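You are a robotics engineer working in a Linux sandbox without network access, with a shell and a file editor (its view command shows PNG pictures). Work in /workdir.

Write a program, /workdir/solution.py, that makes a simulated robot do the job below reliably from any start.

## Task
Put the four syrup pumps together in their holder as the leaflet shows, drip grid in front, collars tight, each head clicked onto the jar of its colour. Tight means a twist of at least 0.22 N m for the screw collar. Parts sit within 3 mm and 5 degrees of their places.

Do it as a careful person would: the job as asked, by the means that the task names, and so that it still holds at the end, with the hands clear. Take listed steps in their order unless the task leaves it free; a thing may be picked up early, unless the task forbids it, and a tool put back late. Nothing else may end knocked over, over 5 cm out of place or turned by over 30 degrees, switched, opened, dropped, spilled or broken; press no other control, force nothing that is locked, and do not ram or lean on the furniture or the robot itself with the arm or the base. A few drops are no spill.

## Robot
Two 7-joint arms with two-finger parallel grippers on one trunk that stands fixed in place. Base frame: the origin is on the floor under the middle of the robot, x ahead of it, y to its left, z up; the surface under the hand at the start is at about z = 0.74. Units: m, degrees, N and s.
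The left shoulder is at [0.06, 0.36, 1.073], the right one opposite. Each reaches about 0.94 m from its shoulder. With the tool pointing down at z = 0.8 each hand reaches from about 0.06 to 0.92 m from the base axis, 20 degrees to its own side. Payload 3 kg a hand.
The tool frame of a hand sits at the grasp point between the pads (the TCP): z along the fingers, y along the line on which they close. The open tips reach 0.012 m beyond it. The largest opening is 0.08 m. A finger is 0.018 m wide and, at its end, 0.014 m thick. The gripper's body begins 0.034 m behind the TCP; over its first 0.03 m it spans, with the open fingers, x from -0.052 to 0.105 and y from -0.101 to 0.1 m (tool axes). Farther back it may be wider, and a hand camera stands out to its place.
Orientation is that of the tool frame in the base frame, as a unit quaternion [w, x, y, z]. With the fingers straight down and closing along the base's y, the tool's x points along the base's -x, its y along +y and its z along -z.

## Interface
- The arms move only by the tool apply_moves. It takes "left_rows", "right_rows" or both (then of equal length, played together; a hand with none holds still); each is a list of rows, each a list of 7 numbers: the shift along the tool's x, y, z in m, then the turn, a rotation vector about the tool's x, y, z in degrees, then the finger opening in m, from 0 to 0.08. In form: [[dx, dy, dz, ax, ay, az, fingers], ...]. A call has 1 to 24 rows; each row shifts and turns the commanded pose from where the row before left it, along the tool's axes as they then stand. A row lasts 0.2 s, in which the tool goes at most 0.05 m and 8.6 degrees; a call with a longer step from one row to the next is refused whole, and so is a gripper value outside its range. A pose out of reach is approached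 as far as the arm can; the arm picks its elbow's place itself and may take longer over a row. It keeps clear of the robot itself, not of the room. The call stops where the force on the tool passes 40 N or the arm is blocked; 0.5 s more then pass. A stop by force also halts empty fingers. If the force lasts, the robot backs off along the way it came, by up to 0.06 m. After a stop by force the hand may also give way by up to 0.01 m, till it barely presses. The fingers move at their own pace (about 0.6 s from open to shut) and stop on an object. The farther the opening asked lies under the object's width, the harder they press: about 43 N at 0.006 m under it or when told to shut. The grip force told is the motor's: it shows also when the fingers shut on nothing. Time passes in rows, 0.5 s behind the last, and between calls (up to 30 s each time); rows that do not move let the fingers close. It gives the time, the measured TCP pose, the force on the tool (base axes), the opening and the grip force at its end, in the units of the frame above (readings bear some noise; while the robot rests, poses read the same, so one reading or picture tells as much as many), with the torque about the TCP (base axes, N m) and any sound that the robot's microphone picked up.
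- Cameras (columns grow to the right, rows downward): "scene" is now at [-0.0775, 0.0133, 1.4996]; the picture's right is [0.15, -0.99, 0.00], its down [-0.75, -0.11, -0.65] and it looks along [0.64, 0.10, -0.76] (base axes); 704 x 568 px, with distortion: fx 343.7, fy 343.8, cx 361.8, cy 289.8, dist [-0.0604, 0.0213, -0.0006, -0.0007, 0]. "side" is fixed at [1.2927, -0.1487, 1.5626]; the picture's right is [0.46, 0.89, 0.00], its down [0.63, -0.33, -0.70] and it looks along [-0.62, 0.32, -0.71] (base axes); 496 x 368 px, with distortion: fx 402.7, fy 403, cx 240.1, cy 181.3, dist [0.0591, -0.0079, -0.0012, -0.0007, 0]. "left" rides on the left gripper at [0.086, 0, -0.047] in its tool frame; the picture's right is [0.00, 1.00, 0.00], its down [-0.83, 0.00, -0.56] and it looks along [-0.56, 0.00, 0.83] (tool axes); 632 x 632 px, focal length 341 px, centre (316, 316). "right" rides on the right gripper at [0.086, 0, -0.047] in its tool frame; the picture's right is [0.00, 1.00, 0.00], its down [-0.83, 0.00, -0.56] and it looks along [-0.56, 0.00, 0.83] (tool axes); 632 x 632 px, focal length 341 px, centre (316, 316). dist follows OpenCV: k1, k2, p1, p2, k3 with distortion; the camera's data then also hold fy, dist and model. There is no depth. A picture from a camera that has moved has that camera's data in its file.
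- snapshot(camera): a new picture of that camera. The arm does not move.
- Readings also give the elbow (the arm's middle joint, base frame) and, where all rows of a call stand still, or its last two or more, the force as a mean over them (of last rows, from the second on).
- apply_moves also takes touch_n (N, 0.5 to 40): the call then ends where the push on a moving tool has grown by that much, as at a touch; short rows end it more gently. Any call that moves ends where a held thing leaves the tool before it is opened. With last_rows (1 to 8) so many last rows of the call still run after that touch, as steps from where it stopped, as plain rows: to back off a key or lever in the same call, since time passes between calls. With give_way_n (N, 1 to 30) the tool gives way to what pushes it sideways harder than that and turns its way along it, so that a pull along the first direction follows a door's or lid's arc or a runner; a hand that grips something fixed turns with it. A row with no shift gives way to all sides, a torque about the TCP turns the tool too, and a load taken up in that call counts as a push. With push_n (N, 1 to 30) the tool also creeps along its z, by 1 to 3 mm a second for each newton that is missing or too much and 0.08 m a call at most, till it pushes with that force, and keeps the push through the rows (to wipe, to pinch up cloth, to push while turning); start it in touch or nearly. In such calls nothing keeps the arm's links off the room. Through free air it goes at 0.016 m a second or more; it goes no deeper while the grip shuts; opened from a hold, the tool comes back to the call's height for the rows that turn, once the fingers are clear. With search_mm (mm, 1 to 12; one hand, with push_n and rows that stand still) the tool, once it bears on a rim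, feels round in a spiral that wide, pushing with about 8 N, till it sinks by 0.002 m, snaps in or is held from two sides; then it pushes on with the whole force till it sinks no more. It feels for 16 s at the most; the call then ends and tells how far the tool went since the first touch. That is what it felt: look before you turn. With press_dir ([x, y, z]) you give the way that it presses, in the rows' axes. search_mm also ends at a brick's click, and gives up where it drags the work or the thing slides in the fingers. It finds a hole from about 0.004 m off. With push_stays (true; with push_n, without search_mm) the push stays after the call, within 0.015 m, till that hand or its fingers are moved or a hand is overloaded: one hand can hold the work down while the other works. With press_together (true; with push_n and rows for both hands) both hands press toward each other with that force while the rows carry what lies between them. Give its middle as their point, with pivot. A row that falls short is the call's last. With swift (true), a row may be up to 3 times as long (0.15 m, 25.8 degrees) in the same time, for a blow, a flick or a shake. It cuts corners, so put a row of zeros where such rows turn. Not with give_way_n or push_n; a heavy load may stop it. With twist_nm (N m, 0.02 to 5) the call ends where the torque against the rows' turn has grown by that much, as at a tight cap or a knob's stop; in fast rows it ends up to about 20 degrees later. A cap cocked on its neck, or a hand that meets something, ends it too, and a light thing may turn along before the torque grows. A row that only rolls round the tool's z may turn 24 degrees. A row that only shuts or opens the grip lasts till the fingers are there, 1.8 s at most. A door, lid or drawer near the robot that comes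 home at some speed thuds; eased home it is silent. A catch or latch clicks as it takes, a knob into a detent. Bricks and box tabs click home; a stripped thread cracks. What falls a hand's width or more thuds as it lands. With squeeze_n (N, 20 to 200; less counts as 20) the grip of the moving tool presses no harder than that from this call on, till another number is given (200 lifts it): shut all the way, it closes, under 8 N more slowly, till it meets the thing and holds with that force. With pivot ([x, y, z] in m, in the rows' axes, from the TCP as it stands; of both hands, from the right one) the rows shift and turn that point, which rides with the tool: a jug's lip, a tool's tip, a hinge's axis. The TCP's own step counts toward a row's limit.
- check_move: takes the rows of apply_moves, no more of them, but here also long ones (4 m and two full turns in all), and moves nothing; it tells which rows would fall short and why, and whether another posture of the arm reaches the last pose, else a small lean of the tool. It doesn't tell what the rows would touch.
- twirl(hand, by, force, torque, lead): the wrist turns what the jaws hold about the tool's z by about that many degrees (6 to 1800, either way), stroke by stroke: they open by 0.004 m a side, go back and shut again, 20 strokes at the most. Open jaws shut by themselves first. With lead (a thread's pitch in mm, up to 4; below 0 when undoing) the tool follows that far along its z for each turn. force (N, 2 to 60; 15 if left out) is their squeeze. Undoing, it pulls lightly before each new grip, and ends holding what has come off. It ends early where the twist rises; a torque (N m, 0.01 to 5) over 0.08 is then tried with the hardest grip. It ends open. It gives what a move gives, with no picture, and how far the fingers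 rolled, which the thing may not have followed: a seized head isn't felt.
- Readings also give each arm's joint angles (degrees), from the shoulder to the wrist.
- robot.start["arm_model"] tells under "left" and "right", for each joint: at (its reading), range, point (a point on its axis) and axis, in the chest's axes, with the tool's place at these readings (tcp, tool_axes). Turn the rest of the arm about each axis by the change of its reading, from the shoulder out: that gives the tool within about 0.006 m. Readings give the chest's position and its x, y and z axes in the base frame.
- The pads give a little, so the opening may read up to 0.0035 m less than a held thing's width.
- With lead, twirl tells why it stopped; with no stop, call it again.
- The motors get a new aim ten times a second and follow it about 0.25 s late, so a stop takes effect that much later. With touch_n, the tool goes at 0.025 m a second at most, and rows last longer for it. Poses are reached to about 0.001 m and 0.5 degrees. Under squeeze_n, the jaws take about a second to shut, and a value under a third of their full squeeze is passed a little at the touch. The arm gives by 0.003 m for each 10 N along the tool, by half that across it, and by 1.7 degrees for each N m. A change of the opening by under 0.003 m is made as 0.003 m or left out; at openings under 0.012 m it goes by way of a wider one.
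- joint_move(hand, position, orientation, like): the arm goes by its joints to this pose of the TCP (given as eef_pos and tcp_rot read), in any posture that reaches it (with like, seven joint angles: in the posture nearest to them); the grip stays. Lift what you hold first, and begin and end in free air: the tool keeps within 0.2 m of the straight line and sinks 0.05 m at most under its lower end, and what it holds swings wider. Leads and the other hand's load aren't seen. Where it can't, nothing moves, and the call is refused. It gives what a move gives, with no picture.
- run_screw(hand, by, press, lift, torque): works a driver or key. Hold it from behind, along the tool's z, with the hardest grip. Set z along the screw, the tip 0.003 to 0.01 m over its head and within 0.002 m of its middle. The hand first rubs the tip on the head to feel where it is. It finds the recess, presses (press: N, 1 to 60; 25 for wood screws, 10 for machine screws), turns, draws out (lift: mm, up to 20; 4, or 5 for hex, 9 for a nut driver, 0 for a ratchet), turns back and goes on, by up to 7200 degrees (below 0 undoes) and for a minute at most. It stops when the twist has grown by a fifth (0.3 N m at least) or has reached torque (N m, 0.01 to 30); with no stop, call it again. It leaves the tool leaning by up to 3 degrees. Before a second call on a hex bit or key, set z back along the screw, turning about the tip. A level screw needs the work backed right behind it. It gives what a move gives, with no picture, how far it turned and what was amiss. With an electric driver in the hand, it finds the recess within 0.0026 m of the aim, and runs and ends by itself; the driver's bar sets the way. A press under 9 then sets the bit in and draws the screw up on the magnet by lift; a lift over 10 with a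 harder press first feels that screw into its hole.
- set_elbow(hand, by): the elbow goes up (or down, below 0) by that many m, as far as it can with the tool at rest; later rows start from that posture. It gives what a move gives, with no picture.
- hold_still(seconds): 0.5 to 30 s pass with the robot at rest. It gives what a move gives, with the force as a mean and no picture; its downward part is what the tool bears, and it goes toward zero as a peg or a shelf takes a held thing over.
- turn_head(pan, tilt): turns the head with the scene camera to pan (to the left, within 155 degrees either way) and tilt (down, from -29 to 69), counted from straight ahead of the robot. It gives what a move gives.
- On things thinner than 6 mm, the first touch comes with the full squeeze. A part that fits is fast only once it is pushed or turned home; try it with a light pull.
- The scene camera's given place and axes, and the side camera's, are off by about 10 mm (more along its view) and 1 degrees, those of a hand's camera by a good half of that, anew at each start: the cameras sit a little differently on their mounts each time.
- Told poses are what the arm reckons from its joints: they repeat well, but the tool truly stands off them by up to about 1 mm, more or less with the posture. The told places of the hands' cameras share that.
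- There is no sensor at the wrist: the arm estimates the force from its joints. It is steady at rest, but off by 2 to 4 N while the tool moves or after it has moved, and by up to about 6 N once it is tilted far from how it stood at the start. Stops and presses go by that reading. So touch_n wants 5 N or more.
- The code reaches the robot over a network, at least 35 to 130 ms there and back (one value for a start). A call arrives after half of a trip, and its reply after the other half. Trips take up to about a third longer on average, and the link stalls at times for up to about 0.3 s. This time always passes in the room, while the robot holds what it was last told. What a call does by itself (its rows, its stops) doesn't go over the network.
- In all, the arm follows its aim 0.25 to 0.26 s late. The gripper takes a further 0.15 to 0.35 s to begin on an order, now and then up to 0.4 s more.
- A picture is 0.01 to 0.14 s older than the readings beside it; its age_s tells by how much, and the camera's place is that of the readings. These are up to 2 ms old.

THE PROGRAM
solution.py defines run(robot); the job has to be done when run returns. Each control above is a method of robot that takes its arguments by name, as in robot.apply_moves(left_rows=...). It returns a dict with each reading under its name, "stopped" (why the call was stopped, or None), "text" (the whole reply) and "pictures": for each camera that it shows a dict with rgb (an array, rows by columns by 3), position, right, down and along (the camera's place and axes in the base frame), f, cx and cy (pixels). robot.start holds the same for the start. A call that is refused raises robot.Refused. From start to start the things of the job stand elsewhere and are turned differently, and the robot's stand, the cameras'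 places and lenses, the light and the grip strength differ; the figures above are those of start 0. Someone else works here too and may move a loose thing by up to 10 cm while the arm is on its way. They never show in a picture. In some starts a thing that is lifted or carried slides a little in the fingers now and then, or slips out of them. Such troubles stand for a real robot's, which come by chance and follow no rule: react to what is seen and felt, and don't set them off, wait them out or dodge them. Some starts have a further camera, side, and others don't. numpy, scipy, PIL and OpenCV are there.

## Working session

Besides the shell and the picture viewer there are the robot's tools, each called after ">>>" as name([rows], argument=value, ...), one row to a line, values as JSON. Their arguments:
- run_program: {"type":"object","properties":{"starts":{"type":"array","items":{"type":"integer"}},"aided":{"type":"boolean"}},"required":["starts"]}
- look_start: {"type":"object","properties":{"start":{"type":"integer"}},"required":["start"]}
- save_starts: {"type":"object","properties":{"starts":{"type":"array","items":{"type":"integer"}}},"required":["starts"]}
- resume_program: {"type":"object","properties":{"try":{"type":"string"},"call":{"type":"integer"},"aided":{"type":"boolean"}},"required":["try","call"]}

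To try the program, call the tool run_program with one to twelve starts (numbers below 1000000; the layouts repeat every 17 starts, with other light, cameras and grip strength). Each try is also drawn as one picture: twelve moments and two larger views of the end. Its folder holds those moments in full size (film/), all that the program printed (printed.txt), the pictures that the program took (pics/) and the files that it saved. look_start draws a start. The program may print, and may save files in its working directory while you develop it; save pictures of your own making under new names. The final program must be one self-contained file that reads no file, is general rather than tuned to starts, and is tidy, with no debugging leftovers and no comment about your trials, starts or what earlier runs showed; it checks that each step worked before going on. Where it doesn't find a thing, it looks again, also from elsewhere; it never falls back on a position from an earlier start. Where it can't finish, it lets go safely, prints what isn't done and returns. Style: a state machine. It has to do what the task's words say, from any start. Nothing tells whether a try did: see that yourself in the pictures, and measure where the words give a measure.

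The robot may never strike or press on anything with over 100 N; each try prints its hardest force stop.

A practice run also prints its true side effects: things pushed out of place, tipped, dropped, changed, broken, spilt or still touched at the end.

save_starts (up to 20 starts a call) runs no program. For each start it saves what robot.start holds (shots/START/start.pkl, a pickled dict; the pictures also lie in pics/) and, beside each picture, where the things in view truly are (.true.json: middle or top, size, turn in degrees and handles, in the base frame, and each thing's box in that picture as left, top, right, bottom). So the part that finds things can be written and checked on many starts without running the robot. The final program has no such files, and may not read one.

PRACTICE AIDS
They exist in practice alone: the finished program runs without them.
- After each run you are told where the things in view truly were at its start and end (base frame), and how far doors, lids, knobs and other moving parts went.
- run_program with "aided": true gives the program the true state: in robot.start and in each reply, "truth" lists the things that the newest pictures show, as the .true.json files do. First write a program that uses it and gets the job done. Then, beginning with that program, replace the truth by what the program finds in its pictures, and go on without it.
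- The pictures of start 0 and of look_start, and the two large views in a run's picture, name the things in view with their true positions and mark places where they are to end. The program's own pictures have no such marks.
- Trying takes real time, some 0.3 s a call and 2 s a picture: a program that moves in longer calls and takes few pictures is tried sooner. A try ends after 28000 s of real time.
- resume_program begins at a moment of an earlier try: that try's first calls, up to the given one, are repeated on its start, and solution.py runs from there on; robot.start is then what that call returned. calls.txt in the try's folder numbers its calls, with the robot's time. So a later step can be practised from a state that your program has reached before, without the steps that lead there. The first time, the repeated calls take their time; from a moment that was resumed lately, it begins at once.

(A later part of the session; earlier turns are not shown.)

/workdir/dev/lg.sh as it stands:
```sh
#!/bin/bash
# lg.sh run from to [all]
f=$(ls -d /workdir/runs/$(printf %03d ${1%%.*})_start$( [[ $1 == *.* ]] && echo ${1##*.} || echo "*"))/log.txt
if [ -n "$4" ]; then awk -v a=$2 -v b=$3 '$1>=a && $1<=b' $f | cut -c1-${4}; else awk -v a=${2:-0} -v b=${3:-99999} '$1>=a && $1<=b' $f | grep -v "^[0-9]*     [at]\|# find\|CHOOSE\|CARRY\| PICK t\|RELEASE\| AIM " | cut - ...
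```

```bash
cd /workdir; cat src/b_vision.py; cd dev; ./lg.sh 42.57 | head -30
```

```text
# ---------------------------------------------------------------- pictures

HUES = {"red": (358, 14, 0.42), "yellow": (46, 13, 0.68), "green": (132, 28, 0.33), "purple": (268, 26, 0.33),
        "blue": (219, 17, 0.5)}  # middle and half width of the hue, least saturation
LABELS = ("unseen", "other", "wood", "black", "white", *HUES)


def ramp(values, middle, width):
    return np.clip((values - middle) / width + 0.5, 0, 1)


def likeness(hsv, colour):
    """How well pixels agree with a colour, from 0 to 1."""
    hue, saturation, value = np.moveaxis(hsv, -1, 0)
    if colour in HUES:
        middle, width, least = HUES[colour]
        return (ramp(-abs((hue - middle + 180) % 360 - 180), -width, 8) * ramp(saturation, least, 0.14)
                * ramp(value, 0.1, 0.06))
    if colour == "wood":
        return ramp(-abs(hue - 30), -14, 6) * ramp(-abs(saturation - 0.47), -0.22, 0.08) * ramp(value, 0.13, 0.06)
    neutral = ramp(-saturation * value / (value + 0.08), -0.24, 0.12)
    return neutral * {"black": ramp(-value, -0.27, 0.14), "white": ramp(value, 0.33, 0.16), "metal": 1.0}[colour]


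class View:
    """One picture of a hand camera."""

    def __init__(self, picture, hand, tool, opening, mounts):
        self.rgb = cv2.GaussianBlur(picture["rgb"], (0, 0), 0.6)
        self.hand, self.tool, self.opening, self.mounts = hand, tool, opening, mounts
        axes = np.array([picture["right"], picture["down"], picture["along"]]).T
        self.told = make_pose(picture["position"], Rotation.from_matrix(axes).as_matrix())
        self.focal, self.centre = picture["f"], np.array([picture["cx"], picture["cy"]]) - 0.5
        self.update()

    def update(self):
        """Takes up the calibration and masks out the hand itself."""
        self.pose = self.told @ self.mounts.get(self.hand, np.eye(4))
        border = 5 if self.hand in self.mounts else 35
        self.free = np.ones(self.rgb.shape[:2], np.uint8)
        for low, high in finger_boxes(self.opening) + HAND_BOXES[:1]:
            self.paint(self.free, apply(self.tool, list(itertools.product(*zip(low, high)))), 0)
        self.free = cv2.erode(self.free, np.ones((2 * border + 1, 2 * border + 1), np.uint8))

    def project(self, points):
        local = (points - self.pose[:3, 3]) @ self.pose[:3, :3]
        depth = np.maximum(local[..., 2], 1e-3)
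        return local[..., :2] / depth[..., None] * self.focal + self.centre, depth

    def paint(self, image, points, value):
        pixels, depth = self.project(points)
        if (depth > 0.01).sum() > 2:
            cv2.fillConvexPoly(image, cv2.convexHull(pixels[depth > 0.01].round().astype(np.int32)), value)

    def read(self, image, points):
        """The image's values where the points appear; 0 outside the picture."""
        pixels, depth = self.project(points)
        column, row = np.moveaxis(np.rint(pixels).astype(np.int32), -1, 0)
        inside = (depth > 0.02) & (column >= 0) & (column < image.shape[1]) & (row >= 0) & (row < image.shape[0])
        return image[row * inside, column * inside] * inside

    def flatten(self, image, corner, size):
        """The image's values on a level grid of cells that begins at the corner."""
        lens = np.array([[self.focal, 0, self.centre[0]], [0, self.focal, self.centre[1]], [0, 0, 1]])
        mapping = lens @ self.pose[:3, :3].T @ np.c_[CELL * Y, CELL * X, corner - self.pose[:3, 3]]
        ahead = mapping[2, 0] * np.arange(size[1]) + mapping[2, 1] * np.arange(size[0])[:, None] + mapping[2, 2] > 0.02
        return cv2.warpPerspective(image, mapping, size[::-1], flags=cv2.INTER_NEAREST | cv2.WARP_INVERSE_MAP) * ahead

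    def labels(self, known):
        """Each pixel's place in LABELS.  White on the leaflet or a jar tells nothing, and on the
        holder only what is lighter than its grey counts as white."""
        hsv = cv2.cvtColor(self.rgb.astype(np.float32) / 255, cv2.COLOR_RGB2HSV)
        scores = [np.full(hsv.shape[:2], 0.45, np.float32)] + [likeness(hsv, colour) for colour in LABELS[2:]]
        labels = (np.argmax(scores, axis=0) + 1).astype(np.uint8) * self.free
        white = labels == LABELS.index("white")
        for thing in known:
            if thing.kind in ("leaflet", "jar", "holder"):
                covered = np.zeros_like(labels)
                self.paint(covered, apply(thing.pose, thing.shape.cloud), 1)
                covered = white & (covered > 0)
                if thing.kind != "holder":
                    labels[covered] = LABELS.index("unseen")
                elif covered.any():
                    grey = np.median(hsv[covered, 2])
                    labels[covered & (hsv[..., 2] < 1.15 * grey)] = LABELS.index("other" if grey < 0.65 else "unseen")
        return labels


# ---------------------------------------------------------------- outlines

SPANS = (0.008, 0.005, 0.003, 0.002)  # how far from an outline its edges are looked for, round by round


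def outline(view, thing, pose, others):
    """The points of a thing's outline that the view should show: place, direction and colour."""
    eye = apply(inverse(pose), view.pose[:3, 3])
    edges, colours = [np.zeros((0, 4, 3))], []
    for solid in thing.shape.solids:
        if solid.colour:
            facing = np.einsum("nkj,nj->nk", solid.edges[:, 2:], eye - solid.edges[:, 0]) > 0
            edge = solid.edges[facing[:, 0] != facing[:, 1]]
            edge = edge[view.read(view.free, apply(pose, edge[:, 0])) > 0]
            beside = edge[:, 0] + 0.001 * unit(edge[:, 2] + edge[:, 3])
            for other in thing.shape.solids:
                if other is not solid and other.colour and len(edge):
                    clear = other.entry(eye, beside) > (1 if solid.marking else 1000)
                    edge, beside = edge[clear], beside[clear]
            edges.append(edge)
            colours += [solid.colour] * len(edge)
    edge, colours = np.vstack(edges), np.array(colours)
    points = apply(pose, edge[:, 0])
    outward = unit(np.cross(edge[:, 1], edge[:, 0] - eye))
    outward *= np.sign(np.sum(outward * (edge[:, 2] + edge[:, 3]), axis=1))[:, None]
    shown = ~hidden(view, points, others)
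    return points[shown], outward[shown] @ pose[:3, :3].T, colours[shown]


def hidden(view, points, things):
    """Which points lie behind one of the things."""
    behind, eye = np.zeros(len(points), bool), view.pose[:3, 3]
    rays = unit(points - eye)
    for thing in things:
        near = np.linalg.norm(np.cross(rays, thing.middle - eye), axis=1) < thing.shape.radius
        if near.any():
            local = inverse(thing.pose)
            start, ends = apply(local, eye), apply(local, points[near])
            reach = 1 - 0.004 / np.linalg.norm(ends - start, axis=1)
            behind[near] |= np.any([solid.entry(start, ends) < reach for solid in thing.shape.solids], axis=0)
    return behind


def bare_share(view, thing, others):
    """The share of a thing's place in a view that shows the bare table instead."""
    points = apply(thing.pose, thing.shape.scatter(0.002, 1))
    points = points[(view.read(view.free, points) > 0) & ~hidden(view, points, others)]
    return np.sum(view.read(view.labels([]), points) == LABELS.index("wood")) / (len(points) + 10)


def find_edges(view, points, outward, colours, span):
    """Looks across the outline for the edge of its colour, up to span away.  Gives how far out it
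    lies, in m, how clear it is, from 0 to 1, and the size of a pixel there."""
    pixels = view.project(points)[0]
    across = unit((outward @ view.pose[:3, :3])[:, :2])
    pixel = 0.001 / np.maximum(np.sum((view.project(points + 0.001 * outward)[0] - pixels) * across, axis=1), 0.05)
    reach = np.clip(span / pixel, 2.5, 45)
    steps = np.arange(-math.ceil(reach.max()) - 3, math.ceil(reach.max()) + 4)
    where = (pixels[:, None] + steps[:, None] * across[:, None]).astype(np.float32)
    rgb = cv2.remap(view.rgb, where, None, cv2.INTER_LINEAR, borderMode=cv2.BORDER_REPLICATE).astype(np.float32) / 255
    free = cv2.remap(view.free, where, None, cv2.INTER_NEAREST)
    hsv = cv2.cvtColor(rgb, cv2.COLOR_RGB2HSV)
    like = np.zeros(free.shape)
    for colour in set(colours):
        like[colours == colour] = likeness(hsv[colours == colour], colour)
    slope = np.linalg.norm(rgb[:, 2:] - rgb[:, :-2], axis=2)
    before, here, after = slope[:, 1:-3], slope[:, 2:-2], slope[:, 3:-1]
    inside = np.maximum(like[:, :-6], like[:, 1:-5])
    outside = np.minimum(like[:, 5:-1], like[:, 6:])
    clarity = here / (here + 0.04) * inside * (1 - 0.5 * outside) * free[:, 3:-3] * (here >= np.maximum(before, after))
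    far = abs(steps[3:-3]) / reach[:, None]
    best = np.arange(len(points)), (clarity * (1 - 0.3 * far ** 2) * (far <= 1)).argmax(1)
    between = 0.5 * (after - before)[best] / np.maximum((2 * here - before - after)[best], 1e-4)
    return (steps[3:-3][best[1]] + between.clip(-0.5, 0.5)) * pixel, (clarity * (far <= 1))[best], pixel


@dataclass
class Fit:
    pose: np.ndarray
    quality: float  # the share of the outline in view that is really there
    count: int  # the points of the outline in view


def fit_outline(thing, pose, views, others, freedom, spans=SPANS, frame=None):
    """Moves a pose till the thing's outline lies on the edges in the views.  freedom says how
    far it may go along and about the axes of frame (the base's, at the thing), in m and degrees."""
    frame = make_pose(apply(pose, thing.shape.middle)) if frame is None else frame
    scale = np.r_[freedom[:3], np.radians(freedom[3:])]
    start, change = inverse(frame) @ pose, np.zeros(6)
    for span in spans:
        pose = frame @ twist(change * scale) @ start
        rows = []
        for view in views:
            points, outward, colours = outline(view, thing, pose, others)
            if len(points):
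                lever = np.cross(points - apply(frame, change[:3] * scale[:3]), outward)
                rates = np.c_[outward @ frame[:3, :3], lever @ frame[:3, :3]] * scale
                rows.append(np.c_[rates, np.transpose(find_edges(view, points, outward, colours, span))])
        if not rows:
            return Fit(pose, 0.0, 0)
        rates, (offset, clarity, pixel) = np.vstack(rows)[:, :6], np.vstack(rows)[:, 6:].T
        noise, step = np.hypot(0.0004, 0.7 * pixel), np.zeros(6)
        for width in (span / 2, span / 4, span / 8, 0, 0):
            miss = offset - rates @ step
            weight = 0.1 * clarity / noise ** 2 / (1 + (miss / np.maximum(noise, width)) ** 2)
            step = np.linalg.solve((rates.T * weight) @ rates + np.eye(6), (rates.T * weight) @ offset - change)
        change += step
    found = (abs(offset - rates @ step) < 1.8 * noise) * ramp(clarity, 0.25, 0.3)
    return Fit(frame @ twist(change * scale) @ start, float(found.mean()), len(found))
0 SURVEY t0
37   plan PICK left body [ 0.543 -0.045  0.768] lean15 c1.6 [ 7. -0. -1.] skew0 None c1.7 cpu3
41     set_e l 0  [0.5442, -0.0443, 0.8893] [-2.4, -0.2, 0.8] 0.0361 [18, 26, 23, 116, -37, 32, -114]
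43   # sight body q0.88 n178 [0.1 1.1 0.9] [ 0.  -1.1  0.1] 
43   # watch body q0.27 n203 [ 0.  0. -0.] [0. 0. 0.] 
46   # sight body q0.89 n168 [ 0.6 -0.2 -0.2] [-0.1  0.4  0. ] 
46   # watch body q0.18 n160 [ 0.  0. -0.] [0. 0. 0.] 
46   # watch body q0.29 n82 [ 0. -0. -0.] [0. 0. 0.] 
51   # check_load body q1.00 n103 [-0.2  0.3  0.2] [0.  0.5 0.4] 
51   # check_load body q0.88 n102 [1.9 0.2 1.7] [0.  0.5 0.4] 
53     set_e l 0  [0.4342, 0.0201, 0.7844] [-1.2, 0.1, 0.3] 0.0207 [20, 28, 20, 131, -11, 28, -133]
56   # check_load body q1.00 n102 [-0.3 -0.   0.1] [-0.  -0.  -0.1] 
56   # check_load body q1.00 n103 [-0.5 -0.   0.1] [-0.  -0.  -0.1] 
56 FIT t96 left body
61   # sight body q0.87 n190 [ 0.3 -0.4  1. ] [ 0.  -1.4  0.1] 
61   plan PICK right body [ 0.781 -0.352  0.757] lean8 c0.5 [ 4. -0. -1.] skew0 None c0.6 cpu2
66   # sight body q0.86 n189 [0.4 0.2 1. ] [-0.4 -1.6  0.2] 
70   # sight body q0.86 n166 [ 0.3  0.3 -0.8] [0.1 0.2 0.1] 
75   # check_load body q0.90 n100 [-0.2  0.1 -0. ] [0.2 0.5 0.1] 
75   # check_load body q0.94 n100 [-0.5  0.2 -0.3] [0.3 0.7 0.1] 
79   # check_load body q0.94 n100 [-0.1 -0.2 -0.1] [-0.   0.1 -0.1] 
79   # check_load body q0.94 n100 [-0.2 -0.2 -0.2] [ 0.   0.1 -0.1] 
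79 FIT t138 right body
84   # sight body q0.96 n190 [-0.2 -0.1  0.6] [-0.7 -1.4  0.2] 
84   plan PICK right body [ 0.605 -0.102  0.78 ] lean7 c1.6 [24.  0. 16.] skew0 None c2.2 cpu2
87   # sight body q0.83 n193 [ 0.5 -0.5  0.4] [-0.1  0.2  0.2] 
90   # sight body q0.79 n160 [ 0.1 -0.1 -1.1] [-0.5 -1.5 -1.2] 
95   # check_load body q0.87 n121 [0.1 1.4 0.8] [ 1.4 -0.1 -0.1] 
95   # check_load body q0.87 n121 [0.1 1.6 0.7] [ 1.2 -0.1 -0.1] 
101   # check_load body q0.90 n163 [ 0.1 -0.4  0. ] [-0.3 -0.1 -0.1] 
```

```bash
cd /workdir; cat src/e_plan.py
```

```text
# ---------------------------------------------------------------- arms and clearance

TIGHT, CLEAR = 0.002, 0.012  # the least gaps at work and on the way
LINK_RADIUS = 0.06
LOOK_Z = 0.89  # an empty hand travels and looks from here or higher, above every loose thing


class Arm:
    """The kinematics of one arm, for many poses at once."""

    def __init__(self, model, chest):
        self.at, self.limits = np.radians(model["at"]), np.radians(model["range"]).T
        self.limits[0, 3] = math.radians(29)  # a straighter elbow follows badly
        self.axes, self.points = unit(model["axis"]) @ chest[:3, :3].T, apply(chest, model["point"])
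        self.tool = chest @ make_pose(model["tcp"], Rotation.from_matrix(np.transpose(model["tool_axes"])).as_matrix())

    def forward(self, joints):
        """The tool's places and axes, and the joints' places and axes."""
        rotation, origin, points, axes = np.tile(np.eye(3), (len(joints), 1, 1)), np.zeros(3), [], []
        for point, axis, change in zip(self.points, self.axes, (joints - self.at).T[..., None, None]):
            points.append(origin + rotation @ point)
            axes.append(rotation @ axis)
            cross = np.cross(np.eye(3), axis)
            rotation = rotation @ (np.eye(3) + np.sin(change) * cross + (1 - np.cos(change)) * (cross @ cross))
            origin = points[-1] - rotation @ point
        place = origin + rotation @ self.tool[:3, 3]
        return place, rotation @ self.tool[:3, :3], np.stack(points, 1), np.stack(axes, 1)

    def might_reach(self, pose):
        return np.linalg.norm(pose[:3, 3] - 0.21 * pose[:3, 2] - self.points[0]) < 0.81

    def within_reach(self, pose, height):
        """A pose lifted to at least a height, and drawn in as far as that puts it out of reach."""
        lifted = shift(z=max(0, height - pose[2, 3])) @ pose
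        before, after = (apply(tool, -0.21 * Z) - self.points[0] for tool in (pose, lifted))
        excess = np.linalg.norm(after) - max(0.77, np.linalg.norm(before))
        return shift(*-1.5 * max(0, excess) * unit(after * (1, 1, 0))) @ lifted

    def solve(self, poses):
        """For each pose: the joint angles with the elbow up, how strained they are (infinite out
        of reach), and the middles of balls that cover forearm and wrist."""
        goal, aim = poses[:, :3, 3], poses[:, :3, :3]
        flange = goal - 0.21 * aim[..., 2]
        joints = np.tile(np.radians([0, 15, 0, 100, 0, 60, 0]), (len(poses), 1))
        joints[:, 0] = self.axes[0, 2] * np.arctan2(*(flange - self.points[0]).T[1::-1])
        joints[:, 6] = np.sign(self.axes[6] @ self.tool[:3, 2]) * spin(self.forward(joints)[1].swapaxes(1, 2) @ aim)
        for _ in range(16):
            place, rotation, points, axes = self.forward(joints)
            error = np.c_[goal - place, 0.15 * np.cross(rotation, aim, axis=1).sum(2)]
            rates = np.concatenate([np.cross(axes, place[:, None] - points), 0.3 * axes], axis=2)
            pull = joints * (0, 0, -0.3, 0, -0.1, 0, 0)
            rest = error[..., None] - rates.swapaxes(1, 2) @ pull[..., None]
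            step = pull + (rates @ np.linalg.solve(rates.swapaxes(1, 2) @ rates + 1e-4 * np.eye(6), rest))[..., 0]
            joints += step / np.maximum(1, abs(step).max(1, keepdims=True) / 0.4)
        middle = self.limits[:, 6].mean()
        joints[:, 6] = (joints[:, 6] - middle + math.pi) % (2 * math.pi) - math.pi + middle
        margin = np.degrees(np.minimum(joints - self.limits[0], self.limits[1] - joints))
        strain = ((np.maximum(0, 1 - margin / 25) ** 2).sum(1) + np.maximum(0, 1 - abs(joints[:, 5]) / 0.45) ** 2
                  + 0.4 * (joints[:, [2, 4]] ** 2).sum(1))
        strain[(margin.min(1) < 4) | (np.linalg.norm(error, axis=1) > 0.003)] = np.inf
        wrist, forearm, side = points[:, 5], points[:, 3] - points[:, 5], 0.06 * axes[:, 5]
        balls = [flange, *(wrist + share * forearm for share in (0, 0.25, 0.5, 0.75, 1)),
                 *(wrist + share * forearm + sign * side for share in (0, 0.25) for sign in (-1, 1))]
        return joints, strain, np.stack(balls, 1)


def spin(rotations):
    """The part of rotations that is a turn about z, in radians."""
    return np.arctan2(rotations[..., 1, 0] - rotations[..., 0, 1], rotations[..., 0, 0] + rotations[..., 1, 1])


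class Room:
    """The things that a hand, its arm and its load must keep clear of."""

    def __init__(self, things):
        self.cloud = np.vstack([apply(thing.pose, thing.shape.cloud) for thing in things if thing.pose is not None])
        self.tree = KDTree(self.cloud)
        self.rows = np.ascontiguousarray(self.cloud.T, np.float32)

    def gap(self, pose, boxes):
        """How far boxes that ride on a pose stay from the things, up to CLEAR."""
        low, high = np.array(boxes, np.float32).swapaxes(0, 1)[..., None]
        pose = pose.astype(np.float32)
        local = pose[:3, :3].T @ (self.rows - pose[:3, 3:])
        local = local[:, ((local > low.min(0) - CLEAR) & (local < high.max(0) + CLEAR)).all(0)]
        outside = np.maximum(low - local, local - high)
        return (np.linalg.norm(np.maximum(outside, 0), axis=1) + np.minimum(outside.max(1), 0)).min(initial=CLEAR)

    def arm_gap(self, balls):
        """Half of how far the links stay from table and things, as their posture is not sure."""
        nearest = self.tree.query(balls, distance_upper_bound=LINK_RADIUS + 2 * CLEAR)[0].min()
        return (min(nearest, balls[..., 2].min() - TABLE_Z) - LINK_RADIUS) / 2


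def height_of(pose, boxes):
    """How far boxes that ride on a pose stay above the table."""
    return pose[2, 3] + (np.array(boxes) * pose[2, :3]).min(1).sum(1).min() - TABLE_Z


def distance_over_table(a, b):
    return float(np.linalg.norm(a[:2, 3] - b[:2, 3]))


def raised(tool, by):
    """A tool pose higher up, such that the fingers slide off what stands between them."""
    up = Z - tool[2, 1] * tool[:3, 1]
    return shift(*(by * up / up[2])) @ tool


def erect(tool):
    """A tool pose turned the shortest way till the fingers point straight down."""
    return make_pose(tool[:3, 3], Rotation.align_vectors([-Z], [tool[:3, 2]])[0].as_matrix() @ tool[:3, :3])


def hover(tool):
    return shift(z=max(LOOK_Z - tool[2, 3], 0.07) - 0.03) @ raised(tool, 0.03)


def arc(a, b, long_way):
    """Poses from a to b, turning about the vertical the short or the long way round."""
    yaw = math.degrees(spin(b[:3, :3] @ a[:3, :3].T))
    yaw -= long_way * math.copysign(360, yaw)
    shares = np.linspace(0, 1, 2 + int(max(distance(a, b) / 0.02, max(abs(yaw), angle(a, b)) / 6)))
    poses = blend(a, make_pose(b[:3, 3], (turn(Z, -yaw) @ b)[:3, :3]), shares)
    poses[:, :3, :3] = Rotation.from_rotvec(np.outer(shares * math.radians(yaw), Z)).as_matrix() @ poses[:, :3, :3]
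    return poses


# ---------------------------------------------------------------- grasps and seats

SYMMETRY = {"grid": 180, "jar": 90, "body": 15, "collar": 15, "head": 360}  # turns about z that change nothing
SEAT_Z = {"grid": FLOOR, "jar": FLOOR, "body": 0.093, "collar": 0.101, "head": 0.140}  # a collar's while loose
AIM_RISE = {"grid": 0.045, "jar": 0.045, "body": 0.108, "collar": 0.068, "head": 0.030}  # where a part is still clear
GRID_DROP = 0.0185  # the holder's block keeps the fingers from going lower


@dataclass(eq=False)
class Grasp:
    pose: np.ndarray  # the tool's, in the frame of the held thing
    width: float
    cost: float
    fitting: bool = True  # whether it can bring the part into its seat
    slack: float = 0.014  # how much wider the fingers open
    swing: np.ndarray = field(default_factory=make_pose)  # how the thing turns as the fingers shut on it askew

    @property
    def opening(self):
        return self.width + self.slack


def body_grasps():
    """Across stem, chamber or tube, or lengthwise on the rim of the flange."""
    sites = ((0.051, 0.0114, 0.0, (0, 0.003)), (0.055, 0.0114, 0.5, (0, 0.003)),
             (-0.001, 0.022, 0.0, (0.002, 0.004, 0.007)), (-0.009, 0.022, 0.2, (0.002, 0.004, 0.007)),
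             (-0.04, 0.008, 1.5, (0.004, 0.007)))
    for (along, width, cost, backs), pitch in itertools.product(sites, range(-150, 151, 15)):
        for back in backs:
            pose = downward((0, 0, along), 0, pitch) @ shift(z=-back)
            yield Grasp(pose, width, cost + 120 * back, along > 0 and abs(pitch) < 91)
    for side in (90, -90):
        yield Grasp(shift(0.024, 0, 0.0165) @ turn(Y, -90) @ turn(Z, side), 0.003, 1.2, False)


# Where the fingers can pinch a lying pump body: width, cost, their turn from crosswise, and the
# ranges of the place along it, the tool's stand-off and side step, its pitch, roll and skew, and
# the fingers' slack.
PINCH_SITES = [(width, cost, side + flip, np.array([along, back, aside, pitch, (-55, 55), (-35, 35), (0.008, 0.034)]).T)
               for width, cost, side, along, back, aside, pitch in (
                   (0.0114, 0.3, 0, (0.043, 0.058), (0, 0.008), (0, 0), (-60, 60)),
                   (0.022, 0.0, 0, (-0.013, 0.001), (0.001, 0.008), (0, 0), (-60, 60)),
                   (0.008, 1.5, 0, (-0.06, -0.036), (0.004, 0.009), (0, 0), (-60, 60)),
                   (0.003, -1.6, 90, (0.0165, 0.0165), (0.0235, 0.0245), (-0.005, 0.005), (0, 0)))
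               for flip in (0, 180)]


def pinch(width, cost, side, along, back, aside, pitch, roll, skew, slack):
    """A grasp on a lying pump body, which turns into line as the fingers shut on it askew, or may
    roll away if that is on its flange."""
    pose = shift(z=along) @ turn(Z, roll) @ turn(Y, -90) @ turn(Z, side) @ turn(Y, pitch) @ shift(aside, 0, -back)
    cost += 120 * back + 100 * abs(aside) + 100 * max(0, 0.014 - slack) + 10 * slack
    cost += (skew / 6) ** 2 if side % 180 else abs(skew) / 20
    return Grasp(pose, width, cost, False, slack, shift(z=along) @ turn(X, skew) @ shift(z=-along))


def top_grasps(kind):
    """From above, with the fingertips of a leaning hand as deep as a straight one's."""
    tip, width, most = {"grid": (0.013, 0.050, 20), "jar": (0.068, 0.056, 50), "collar": (0.012, 0.044, 40),
                        "head": (0.005, 0.032, 50)}[kind]
    for pitch, slack in itertools.product(range(-most, most + 1, 10), (0.014, 0.008)):
        height = tip + 0.012 * math.cos(math.radians(pitch)) + 0.009 * math.sin(math.radians(abs(pitch)))
        cost = abs(pitch) / 30 + 100 * (0.014 - slack)
        if kind == "grid":
            for aside, roll in itertools.product(np.arange(-0.12, 0.13, 0.03), range(-10, 11, 5)):
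                pose = turn(Z, 90) @ shift(aside, 0, height - 0.0003 * abs(roll)) @ turn(X, roll)
                extra = 25 * abs(aside) + abs(roll) / 6
                yield Grasp(pose @ downward((0, 0, 0), 0, pitch), width, cost + extra, slack=slack)
        else:
            for yaw in (0, -25, 25) if kind == "head" else (0,):
                yield Grasp(downward((0, 0, height), yaw, pitch), width, cost + abs(yaw) / 60, slack=slack)


def side_grasps(kind):
    """Across a part from any side, to take it however it lies.  The slanting ones can turn it over."""
    sites = {"jar": ((0.056, 0.004, 0.084, 90), (0.031, 0.089, JAR_TOP, 15)), "collar": ((0.044, 0, 0.0175, 15),),
             "head": ((0.032, 0, 0.025, 15),)}  # width, from and to which height, step of the turn about the axis
    pitches = [sign * pitch for sign in (-1, 1)
               for pitch in (30, 40, 45, 50, 60, 70, 80, 90, 105, 120, 130, 135, 150, 170)]
    for width, low, high, step in sites[kind]:
        crest = np.outer(np.arange(low, high, 0.001), Z)
        for along, back, pitch in itertools.product(np.linspace(low, high, 7), (0, 0.004, 0.008), pitches):
            pose = downward((0, 0, along), 0, pitch) @ shift(z=-back)
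            held = np.sum((abs(apply(inverse(pose), crest) - 0.003 * Z) < 0.008).all(1))  # mm of it between the pads
            for yaw in range(0, SYMMETRY[kind], step) if held >= 6 else ():
                yield Grasp(turn(Z, yaw) @ pose, width, 8 / held + abs(abs(pitch) % 90 - 45) / 45 + (high > 0.1), False)
    for top, back in {"collar": [(COLLAR_TOP, 0.015)], "head": [(HEAD_TOP, 0.007)]}.get(kind, ()):
        for yaw, side in itertools.product(range(0, SYMMETRY[kind], 15), (-90, 90)):
            yield Grasp(turn(Z, yaw) @ shift(back, 0, top / 2) @ turn(Y, -90) @ turn(Z, side), top, 2, False)


@functools.cache
def bulk(name):
    return Room([Thing(name, np.eye(4))])


def spares(name, tool, opening):
    """Whether an open hand keeps off the part between its fingers."""
    return bulk(name).gap(tool, HAND_BOXES) > 0.003 and bulk(name).gap(tool, finger_boxes(opening)) > 0.0005


@functools.cache
def grasps(name, tumbled):
    """The ways to hold a part that keep the rest of the hand off it."""
    kind = Thing(name).kind
    found = body_grasps() if kind == "body" else [*top_grasps(kind), *(side_grasps(kind) if tumbled else ())]
    return [replace(grasp, pose=turn(Z, yaw) @ grasp.pose)
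            for grasp in found if spares(name, grasp.pose, grasp.width + 0.005)
            for yaw in range(0, 360, min(SYMMETRY[kind], 180))]


def squared(thing, pose):
    """The same pose, but a round thing rolled about its axis so that its y lies level."""
    return pose @ turn(Z, heading(pose[2, :3])) if SYMMETRY[thing.kind] < 90 and lean(pose) > 20 else pose


def corner_first(target, grasp):
    """A jar's poses into its pocket: it dips one corner in, finds the pocket's corner with it,
    slides down there and straightens up."""
    stiff = target[:3, :3] @ np.rint(grasp.pose[:3, 1])
    soft = np.cross(stiff, Z)
    corner = make_pose(target[:3, 3] + JAR_HALF * (soft + stiff))
    steps = ((-4, -4, 8, 10), (-4, -4, -4.2, 10), (2.5, -2, -4.2, 10), (2.5, 2.5, -4.2, 10), (2.5, 2.5, -9.5, 10),
             (2, 2, -11, 0), (0, 0, -14, 0))  # mm from the corner, lean
    return [shift(*((a * soft + b * stiff + up * Z) / 1000 + (BLOCK_TOP - FLOOR) * Z)) @ corner
            @ turn(np.cross(Z, soft + stiff), tilt) @ inverse(corner) @ target for a, b, up, tilt in steps]


def past_block(target, front):
    """The grid's poses over its tray: down past the edge of the holder's block, then toward it."""
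    steps = (0.003, 0.04), (0.003, GRID_DROP), (0, GRID_DROP)
    return [shift(*ahead * front + up * Z) @ target for ahead, up in steps]


def slant_for(thing, target, grasp):
    """How a part leans as a low hand lays it down; let go, it tips the rest of the way."""
    tool, most = target @ grasp.pose, {("collar", 0): 35, ("head", 0): 28, ("head", 90): 15}
    by = np.clip(140 - lean(tool), 0, most.get((thing.kind, round(lean(target))), 0))
    leaning = target @ turn(grasp.pose[:3, 1], -by * np.sign(tool[2, 0]))
    return inverse(target) @ shift(z=-thing.shape.height(leaning)) @ leaning if by else np.eye(4)


def stances(kind):
    """The ways in which a kind of part can be laid down, in groups, the handiest first."""
    if kind in ON_TOP:
        return [[np.eye(4)], ON_SIDE[kind], ON_TOP[kind]]
    return [[LYING if kind == "body" else np.eye(4)]]


# ---------------------------------------------------------------- planning

@dataclass(eq=False)
class Move:
    """A hand's work on a thing.  Its poses begin with the one at the thing and end with those
    from which the hand comes down.  A move that sets the thing down has a target."""
    hand: str
    poses: list
    opening: float
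    cost: float = 0.0
    thing: Thing = None
    grasp: Grasp = None
    target: np.ndarray = None
    seat: str = None  # a flavour or "tray"; None if the thing is put on the table
    drop: float = 0.0  # how far above the target the fingers have to let go
    slant: np.ndarray = field(default_factory=make_pose)  # how the thing leans from the target till then

    @property
    def home(self):
        """The tool's pose with the thing at its target."""
        return self.target @ self.slant @ self.grasp.pose

    @property
    def aim(self):
        """The tool's pose just above that."""
        return shift(z=AIM_RISE[self.thing.kind] if self.seat else 0.025) @ self.home


def boxes_of(thing):
    return [(solid.low, solid.high) for solid in thing.shape.solids]


class Planner:
    """Finds moves among the things as they stand now; one of them is the thing to work on."""

    def __init__(self, arms, things, table, thing=None, failed=(), least=TIGHT):
        self.arms, self.table, self.thing, self.failed, self.least = arms, table, thing, failed, least
        self.room = Room([other for other in things if other is not thing])
        self.whole = Room(things)

    def rank(self, moves, most, leeway=0.0):
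        """The best of the moves that the arms reach and have room for, or lack only the leeway."""
        able, least = [], self.least - leeway
        for hand, arm in self.arms.items():
            own = [move for move in moves if move.hand == hand and arm.might_reach(move.poses[0])]
            if own:
                _, strain, balls = arm.solve(np.array([pose for move in own for pose in move.poses]))
                ends = np.cumsum([len(move.poses) for move in own])[:-1]
                for move, strains, links in zip(own, np.split(strain, ends), np.split(balls, ends)):
                    tool = move.poses[0]
                    cost = move.cost + strains.max() + 1.5 * (1 + tool[2, 2]) + 3 * abs(tool[2, 1])
                    cost += sum(1.5 for other in self.failed if other.hand == hand
                                and distance(other.poses[0], tool) < 0.012 and angle(other.poses[0], tool) < 25)
                    able.append((cost, move, links))
        found = []
        for cost, move, links in sorted(able, key=lambda entry: entry[0]):
            if len(found) >= most and cost > found[most - 1].cost or math.isinf(cost):
                break
            boxes = HAND_BOXES + finger_boxes(move.opening)
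            tips = height_of(move.poses[0], boxes)
            gap = min(CLEAR if tips >= TIGHT else tips, height_of(move.poses[0], HAND_BOXES), self.room.arm_gap(links))
            for pose in move.poses:
                gap = min(gap, self.room.gap(pose, boxes)) if gap >= least else gap
            if gap >= least:
                cost += 0.005 / max(gap, TIGHT) - 0.005 / CLEAR + 1000 * max(0, TIGHT - gap)
                bisect.insort(found, replace(move, cost=cost), key=cost_of)
        return found[:most]

    def takes(self, pose, choice):
        """The moves that take the thing with one of these grasps, where it has this pose."""
        pose, moves = squared(self.thing, pose), []
        for grasp in choice:
            tool = pose @ grasp.swing @ grasp.pose
            if tool[2, 2] < -0.4 and abs(tool[2, 1]) < (0.72 if self.thing.kind == "jar" else 0.4):
                poses = [tool, raised(tool, 0.03), hover(tool)]
                moves += [Move(hand, poses, grasp.opening, grasp.cost, self.thing, grasp) for hand in HANDS]
        return moves

    def holds(self, pose, fitting):
        tumbled = not fitting and self.thing.kind in ON_TOP and lean(pose) > 20
        choice = [grasp for grasp in grasps(self.thing.name, tumbled) if grasp.fitting or not fitting]
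        return self.rank(self.takes(pose, choice), 600)

    def pinches(self):
        """Holds on a pump body in a tight place, bred from random ones."""
        pose, chance, found = squared(self.thing, self.thing.pose), np.random.default_rng(len(self.failed)), []
        for *site, (low, high) in PINCH_SITES:
            genes, best = chance.uniform(0, 1, (900, len(low))), []
            for spread in (0.12, 0.1, 0.07, 0.05, 0.04, 0.03, 0.02, 0):
                tried = {pinch(*site, *(low + gene * (high - low))): gene for gene in genes}
                best = self.rank([move for move in self.takes(pose, tried)
                                  if self.arms[move.hand].might_reach(move.poses[0])
                                  and spares("body", move.grasp.swing @ move.grasp.pose, move.opening - 0.006)
                                  and spares("body", move.grasp.pose, move.opening - 0.003)
                                  and self.room.gap(pose @ move.grasp.swing, boxes_of(self.thing)) > -0.001], 5, 0.04)
                genes = [np.clip(tried[move.grasp] + spread * bool(k) * chance.normal(size=len(low)), 0, 1)
                         for move in best for k in range(20)]
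            found += self.takes(pose, [move.grasp for move in best])
        return self.rank(found, 40)

    def placings(self, holds, targets):
        """The moves that bring the held thing to one of the targets, pairs of seat and pose."""
        kind, moves = self.thing.kind, []
        turns = np.array([turn(Z, yaw) for yaw in range(0, 360, SYMMETRY[kind])])
        for hold, (seat, pose) in itertools.product(holds, targets):
            tools, opening = pose @ turns @ hold.grasp.pose, hold.grasp.width + 0.01
            for target in pose @ turns[(tools[:, 2, 2] < 0.1) & (abs(tools[:, 2, 1]) < 0.2)]:
                slant = np.eye(4) if seat else slant_for(self.thing, target, hold.grasp)
                tool = target @ slant @ hold.grasp.pose
                drop = max(GRID_DROP * (seat == "tray"), 0.0025 - height_of(tool, HAND_BOXES + finger_boxes(opening)))
                turning = abs(spin(tool[:3, :3] @ hold.poses[0][:3, :3].T))
                cost = hold.cost + 0.1 * turning + 0.5 * distance(tool, hold.poses[0]) + 200 * drop * (seat is None)
                move = replace(hold, target=target, seat=seat, opening=opening, cost=cost, drop=drop, slant=slant)
                move.poses = [shift(z=drop) @ tool, move.aim]
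                if seat and kind == "jar":
                    move.poses.append(corner_first(move.target, move.grasp)[3] @ move.grasp.pose)
                moves += [move] * bool(seat or drop < 0.012)
        return self.rank(moves, 4)

    def way(self, hand, start, end, opening, grasp=None):
        """Legs that lead up, across and down from one tool pose to another, as low as is safe.
        With a grasp, the hand carries the thing."""
        boxes, arm = HAND_BOXES + finger_boxes(opening), self.arms[hand]
        room = self.room if grasp else self.whole
        riders = [(np.eye(4), boxes)] + ([(inverse(grasp.pose), boxes_of(self.thing))] if grasp else [])
        lowest = max(min(start[2, 3], end[2, 3]), 0 if grasp else LOOK_Z)
        for height in np.arange(lowest, 1.2, 0.025):
            a, b = (arm.within_reach(pose, height) for pose in (start, end))
            for long_way in (False, True):
                legs = [arc(start, a, False), arc(a, b, long_way), arc(b, end, False)]
                joints, strain, balls = arm.solve(np.vstack(legs))
                if np.isinf(strain[2:]).any() or abs(np.diff(joints, axis=0)).max() > 0.6:
                    continue
                across = [pose for pose in (*legs[0], *legs[2]) if min(distance_over_table(pose, start),
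                                                                        distance_over_table(pose, end)) > 0.002]
                if (room.arm_gap(balls[2:]) > self.least and room.arm_gap(balls[len(legs[0]):-len(legs[2])]) > CLEAR
                        and all(room.gap(pose, boxes) > self.least for pose in (*legs[0][2:], *legs[2]))
                        and all(min(room.gap(pose @ at, parts), height_of(pose @ at, parts)) >= CLEAR
                                for pose in (*legs[1], *across) for at, parts in riders)):
                    return legs
                break
        return None

    def transfers(self, holds, targets):
        """Pairs of a move that takes the thing and one that sets it down, with a way between."""
        for first in range(0, len(holds), 12):
            for placing in self.placings(holds[first:first + 12], targets):
                hold = next(hold for hold in holds if hold.grasp is placing.grasp and hold.hand == placing.hand)
                if self.way(hold.hand, hold.poses[1], placing.aim, placing.opening, hold.grasp):
                    yield hold, placing

    def direct(self, pose, seats):
        """Transfers that bring the thing from a pose to one of the seats."""
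        return self.transfers(self.holds(pose, True), seats)

    def patches(self, goal, stance):
        """Free places on the table, the handiest on the way to a goal first.  Each is given as
        the targets that lay the thing down there in a stance."""
        thing, tree = self.thing, KDTree(self.room.cloud[:, :2])
        spots = np.array(list(itertools.product(np.arange(0.3, 0.9, 0.02), np.arange(-0.6, 0.6, 0.02))))
        edge = np.array([cv2.pointPolygonTest(self.table, tuple(spot), True) for spot in spots])
        ways = [turn(Z, yaw) @ shift(*-apply(way, thing.shape.middle)[:2]) @ way
                for way in stance for yaw in range(0, 360 if lean(way) else SYMMETRY[thing.kind], 30)]
        outlines = np.array([apply(way, thing.shape.cloud[::len(thing.shape.cloud) // 25])[:, :2] for way in ways])
        free = np.minimum(tree.query(spots[:, None, None] + outlines, distance_upper_bound=0.1)[0].min(2),
                          edge[:, None] - thing.shape.radius)
        cost = (np.linalg.norm(spots - thing.middle[:2], axis=1) + np.linalg.norm(spots - goal[:2], axis=1)
                + 6 * np.maximum(0, 0.08 - free.mean(1)) + 2 * np.maximum(0, abs(spots[:, 0] - 0.55) - 0.1))
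        cost[free.max(1) < 0.03] = np.inf
        while np.isfinite(cost.min()):
            best = cost.argmin()
            cost[np.linalg.norm(spots - spots[best], axis=1) < 0.1] = np.inf
            yield [(None, shift(*spots[best], TABLE_Z) @ way) for way, room in zip(ways, free[best]) if room >= 0.03]

    def relays(self, holds, seats):
        """Transfers to a free place from which the thing can be brought to one of the seats or,
        if it has tumbled, at least into a handier stance."""
        goal, handier = np.mean([pose[:3, 3] for _, pose in seats], axis=0), None
        for stance in stances(self.thing.kind)[:1 + round(lean(self.thing.pose) / 90 + 0.25)]:
            for targets in itertools.islice(self.patches(goal, stance), 8 * bool(holds)):
                for hold, placing in itertools.islice(self.transfers(holds, targets), 3):
                    if (next(self.direct(placing.target, seats), None)
                            or handier and next(self.transfers(self.holds(placing.target, False), handier), None)):
                        yield hold, placing
            handier = next(self.patches(goal, stance), None)

    def widest(self, tool, opening):
        """How far the fingers have room to open, from an opening that they have room for."""
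        return max(min(opening + more, 0.08) for more in (0, 0.005, 0.01, 0.014)
                   if not more or self.room.gap(tool, finger_boxes(opening + more)) > TIGHT)

    def presses(self, pose, drag=np.zeros(3)):
        """The moves that set the fingertips on top of the grid or a head, and may drag it."""
        moves, (top, opening) = [], (GRID_TOP, 0.04) if self.thing.kind == "grid" else (HEAD_TOP, 0.0)
        for hand, yaw, pitch in itertools.product(HANDS, (0, 180), range(-30, 31, 10)):
            tool = pose @ downward((0, 0, top), yaw, pitch) @ shift(z=-0.012) @ shift(0.009 * np.sign(pitch))
            tool = shift(z=pose[2, 3] + top - TABLE_Z - height_of(tool, finger_boxes(opening))) @ tool
            poses = [tool, shift(*drag) @ tool, raised(tool, 0.03), hover(tool)]
            moves.append(Move(hand, poses, opening, abs(pitch) / 15, self.thing))
        return self.rank(moves, 1)

    def twists(self, pose):
        """The moves that take a collar on its jar and leave room to turn it either way."""
        moves = []
        for hand, side, askew in itertools.product(HANDS, (90, -90), (0, -15, 15)):
            tool = pose @ downward((0, 0, COLLAR_TOP + 0.005), side + askew)
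            poses = [tool, *(tool @ turn(Z, by) for by in (-65, -35, 35, 65)), raised(tool, 0.03), hover(tool)]
            moves.append(Move(hand, poses, 0.058, abs(askew) / 10, self.thing))
        return self.rank(moves, 1)

    def slides(self, seats):
        """Presses that drag the grid to where it can be taken, each with the cost of that."""
        pose, found = self.thing.pose, []
        least = min(0.004, self.room.gap(pose, boxes_of(self.thing)))
        for along in (0, -0.05, 0.05, -0.1, 0.1):
            for across in np.arange(-0.04, 0.041, 0.004):
                drag = pose[:3, :3] @ (across, along, 0)
                if np.linalg.norm(drag) > 0.002 and all(self.room.gap(shift(*share * drag) @ pose, boxes_of(self.thing))
                                                        >= least - 0.001 for share in (0.5, 1)):
                    for _, placing in itertools.islice(self.direct(shift(*drag) @ pose, seats), 1):
                        found += [replace(move, cost=move.cost + placing.cost + 20 * np.linalg.norm(drag))
                                  for move in self.presses(pose, drag)]
            if found:
                break
        return sorted(found, key=cost_of)


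def cost_of(move):
    return move.cost
```

```bash
cd /workdir/dev; ./lg.sh 42.57 | grep -n "grid" | head -24; cat g1.py; grep -n "tray\|TRAY\|grid" ../src/a_geometry.py
```

```text
47:136   plan PICK left grid [0.772 0.134 0.765] lean0 c0.0 [ 0.  0. 25.] skew0 tray c1.2 cpu2
49:141   # sight grid q0.89 n93 [-0.1  0.4  0. ] [ 0.   0.  -0.2] 
50:144   # sight grid q0.78 n89 [ 9.4 -2.6  0. ] [ 0.  0. -0.] 
51:144   plan PICK left grid [0.781 0.131 0.764] lean5 c1.2 [ 0.  0. 24.] skew0 tray c2.1 cpu2
52:148   # sight grid q0.84 n93 [ 0.3 -0.9  0. ] [0.  0.  0.1] 
53:152   # sight grid q0.86 n89 [-0.3 -1.   0. ] [ 0.   0.  -0.2] 
54:157   # check_load grid q0.65 n53 [ 0.1  0.1 -0.5] [ 0.3 -0.1 -0.1] 
55:157   # check_load grid q0.73 n57 [ 0.3  0.3 -1.7] [ 1.1 -0.2  0.1] 
56:163   # check_load grid q0.51 n50 [ 0.1 -0.1 -0. ] [-0.5 -0.  -0.1] 
57:163   # check_load grid q0.77 n61 [ 0.3  0.6 -2.9] [ 1.9 -0.   0.1] 
59:163 FIT t278 left grid
60:170   # sits grid q0.66 n93 [-0.3 -0.4  1. ] [-0.3  0.2 -1.2] 
61:170   plan SETTLE left grid [0.584 0.099 0.776] lean0 c0.0 cpu0
62:170 SETTLE t288 left grid
63:203 !!! TROUBLE the grid does not go down into its tray
64:203 RECOVER t393 left grid
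66:244   # sits grid q0.59 n1118 [ 0.8 -1.2  6.2] [-1.9  1.7  0.2] 
67:244   plan SETTLE left grid [0.584 0.099 0.776] lean0 c0.0 cpu0
68:244 SETTLE t440 left grid
72:282 !!! TROUBLE the grid does not go down into its tray
73:282 RECOVER t559 left grid
75:322   # sits grid q0.57 n1165 [1.4 2.  8.9] [-0.7 -0.4 -0.3] 
76:322   plan SETTLE right grid [0.584 0.099 0.776] lean0 c0.0 cpu0
77:322 SETTLE t602 right grid
from vw import *
def rel(run,a,b):
    R=[r for r in records(run) if a<=r['call']<=b]
    V=[view(r) for r in R]; K,_=things(R[-1]); g=next(k for k in K if k.name=='grid'); H=K[0].pose
    seat=H@shift(TRAY_MIDDLE,0,FLOOR); out=[]
    for st in (np.eye(4),shift(z=.004)@turn(Y,9),shift(z=.004)@turn(Y,-9),shift(0,.003,.004)@turn(X,1.4),shift(0,-.003,.004)@turn(X,-1.4)):
        f=fit_outline(g,seat@st,V,[k for k in K if k is not g],(0.003,0.003,0.003,6,6,3),(0.005,*FINE_SPANS))
        o=inverse(seat)@f.pose; out.append((round(f.quality,2),(o[:3,3]*1e3).round(1).tolist(),Rotation.from_matrix(o[:3,:3]).as_rotvec(True).round(1).tolist()))
    print(run,a,b,'known',((inverse(seat)@g.pose)[:3,3]*1e3).round(1),*sorted(out,reverse=True)[:2])
if __name__=='__main__':
    for run,a,b in (('39.49',111,111),('39.49',149,188),('39.49',227,265),('39.46',100,100),('39.46',139,178),('39.46',216,254),('39.46',319,358)): rel(run,a,b)
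196:FLOOR, BLOCK_TOP, TRAY_MIDDLE = 0.004, 0.032, 0.071
236:    "grid": Shape(Solid([(i * x, j * y, z) for i in (-1, 1) for j in (-1, 1) for x, y, z in
```

```bash
cd /workdir/dev; ls ../runs/042_start57; cat vw.py; sed -n 190,284p ../src/a_geometry.py
```

```text
calls.txt
film
film.png
log.txt
pics
printed.txt
solution.py
states.pkl
views.pkl
views00773.pkl
from off import *
def records(run):
    r,_,st=str(run).partition('.'); out=[]
    for n in sorted(glob.glob(glob.glob('/workdir/runs/%03d_start%s'%(int(r),st or '*'))[0]+'/views*.pkl')):
        f=open(n,'rb')
        while True:
            try: out.append(pickle.load(f))
            except EOFError: break
    return out
def view(r):
    p=dict(r['pic']); p['rgb']=cv2.imdecode(p['rgb'],1); return View(p,r['hand'],r['tool'],r['opening'],r['mounts'])
def things(r):
    K=[Thing(n,p) for n,p in r['things']]; t=K[r['thing']] if r['thing'] is not None else None
    if t is not None and r['grasp'] is not None and r['opening']<0.06 and r['state'] in('aim','pick','carry') and r['tool'][2,3]>0 and held(r,t): t.pose=r['tool']@inverse(r['grasp'])
    return [k for k in K if k.pose is not None],t
def held(r,t): return r['state']=='aim' or r['opening']<{'body':0.0235,'jar':0.058,'collar':0.046,'head':0.034,'grid':0.052}[t.kind] and (t.kind!='body' or abs(r['opening']-0.0254)>0.002 and abs(r['opening']-0.017)>0.002)
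if __name__=='__main__':
    R={r['call']:r for r in records(sys.argv[1])}; ims=[]; crop='c' in sys.argv; raw='r' in sys.argv
    for c in [int(a) for a in sys.argv[2:] if a.isdigit()]:
        r=R[c]; v=view(r); K,t=things(r)
        im=overlay(v,[] if raw else K,2,(t.middle,200)) if crop else cv2.resize(overlay(v,[] if raw else K),(480,480),interpolation=cv2.INTER_AREA)
        im=np.ascontiguousarray(im); cv2.putText(im,str(c),(4,18),0,.6,(255,255,0),2); ims.append(im)
    sheet(ims,3)
        depth = self.depth(points)
        return chance.permutation(points[(least < depth) & (depth < most)])[:110]


# The holder's origin is on the table under the middle of the pockets; its x points to the front.
POCKETS = dict(zip(FLAVOURS, (-0.135, -0.045, 0.045, 0.135)))
FLOOR, BLOCK_TOP, TRAY_MIDDLE = 0.004, 0.032, 0.071
JAR_HALF, JAR_SHOULDER, JAR_TOP = 0.028, 0.088, 0.104
GRID_TOP, COLLAR_TOP, HEAD_TOP, STEM_TOP = 0.020, 0.019, 0.028, 0.061


def holder_shape():
    half = 0.029
    ribs = [-0.18, *(y + side * half for y in POCKETS.values() for side in (-1, 1)), 0.18]
    return Shape(
        box((-0.037, 0.101), (-0.18, 0.18), (0, FLOOR)),
        box((-0.037, -half), (-0.18, 0.18), (0, BLOCK_TOP)), box((half, 0.043), (-0.18, 0.18), (0, BLOCK_TOP)),
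        *(box((-half, half), ribs[k:k + 2], (0, BLOCK_TOP)) for k in range(0, len(ribs), 2)),
        box((0.097, 0.101), (-0.18, 0.18), (0, 0.012)),
        *(box((0.043, 0.097), (side * 0.166, side * 0.18), (0, 0.012)) for side in (-1, 1)),
        *(box((-0.01, 0.01), (side * 0.18, side * 0.2), (0, 0.007)) for side in (-1, 1)),
        *(box((0.0295, 0.042), (y - half, y + half), (BLOCK_TOP, BLOCK_TOP + 0.0003), colour)
          for colour, y in POCKETS.items()))


def jar_shape(colour):
    a, b = JAR_HALF, JAR_HALF - 0.0028
    rings = [(b, b, 0), (a, b, 0.0028), (b, a, 0.0028), (a, b, 0.085), (b, a, 0.085), (b, b, JAR_SHOULDER)]
    corners = [(i * x, j * y, z) for x, y, z in rings for i in (-1, 1) for j in (-1, 1)]
    return Shape(Solid(corners, colour), lathe([(JAR_SHOULDER, 0.0155), (JAR_TOP, 0.0155)], colour))


def head_shape(colour):
    return Shape(lathe([(0, 0.016), (0.025, 0.016), (HEAD_TOP, 0.013)], colour),
                 box((0.014, 0.0595), (-0.0042, 0.0042), (0.0165, 0.0245), colour),
                 box((0.052, 0.0595), (-0.004, 0.004), (0.010, 0.017), colour))


# Origins: a pump body's in the middle of its chamber, with z toward the stem; the leaflet's in
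# the middle of its lower edge; all others' in the middle of their foot.
SHAPES = {
    "holder": holder_shape(),
    "stand": Shape(box((-0.065, 0.065), (-0.065, 0.065), (0, 0.098), "blue")),
    "leaflet": Shape(Solid([(x, y, z) for y in (-0.21, 0.21) for x, z in ((0, 0.003), (-0.15, 0.263), (-0.153, 0.26))],
                           "white"),
                     Solid([(x, y, z) for y in (-0.205, 0.205) for x, z in ((-0.004, 0), (-0.15, 0.25), (-0.16, 0))])),
    "grid": Shape(Solid([(i * x, j * y, z) for i in (-1, 1) for j in (-1, 1) for x, y, z in
                         ((0.025, 0.165, 0), (0.025, 0.165, 0.018), (0.023, 0.163, GRID_TOP))], "black")),
    "collar": Shape(lathe([(0, 0.022), (0.0175, 0.022)], "black"),
                    lathe([(0.0175, 0.022), (COLLAR_TOP, 0.0205)], "metal"),
                    lathe([(COLLAR_TOP, 0.0094), (COLLAR_TOP + 0.0001, 0.0094)], "black")),
    "body": Shape(lathe([(-0.027, 0.004), (-0.015, 0.011), (0.015, 0.011)], "white"),
                  lathe([(-0.0765, 0.003), (-0.074, 0.004), (-0.027, 0.004)], "white"),
                  lathe([(0.015, 0.016), (0.018, 0.016)], "white"), lathe([(0.018, 0.009), (0.033, 0.009)], "white"),
                  lathe([(0.033, 0.0057), (STEM_TOP, 0.0057)], "metal")),
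    "open pads": Shape(*(box((-0.0095, 0.0083), (side * 0.0403, side * 0.0496), (-0.0041, 0.0112), "black")
                         for side in (-1, 1))),
    **{f"{colour} jar": jar_shape(colour) for colour in FLAVOURS},
    **{f"{colour} head": head_shape(colour) for colour in FLAVOURS},
}


@dataclass(eq=False)
class Thing:
    name: str
    pose: np.ndarray = None  # None while its place is not known

    @property
    def shape(self):
        return SHAPES[self.name]

    @property
    def kind(self):
        return self.name.split()[-1]

    @property
    def middle(self):
        return apply(self.pose, self.shape.middle)


# Boxes in the tool frame, as their lowest and highest corners.
HAND_BOXES = [((-0.023, -0.102, -0.100), (0.023, 0.102, -0.034)),  # palm
              ((-0.027, -0.102, -0.100), (0.027, 0.102, -0.060)),
              ((-0.053, -0.019, -0.100), (-0.023, 0.019, -0.045)),  # plug
              ((0.070, -0.017, -0.095), (0.109, 0.017, -0.044)),  # camera
              ((0.023, -0.017, -0.104), (0.080, 0.017, -0.070)),  # camera bracket
              ((-0.046, -0.046, -0.210), (0.046, 0.046, -0.100)),  # last link
              ((-0.030, -0.095, -0.155), (0.030, 0.095, -0.100))]


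def finger_boxes(opening):
    steps = ((0.009, 0.015, 0.004, 0.012), (0.009, 0.018, -0.008, 0.004), (0.0105, 0.0195, -0.013, -0.008),
             (0.0105, 0.022, -0.022, -0.013), (0.0105, 0.0265, -0.036, -0.022))  # half width, thickness, top, bottom
    return [((-half, near, top), (half, near + thick, bottom))
            for half, thick, top, bottom in steps for near in (opening / 2, -opening / 2 - thick)]
```

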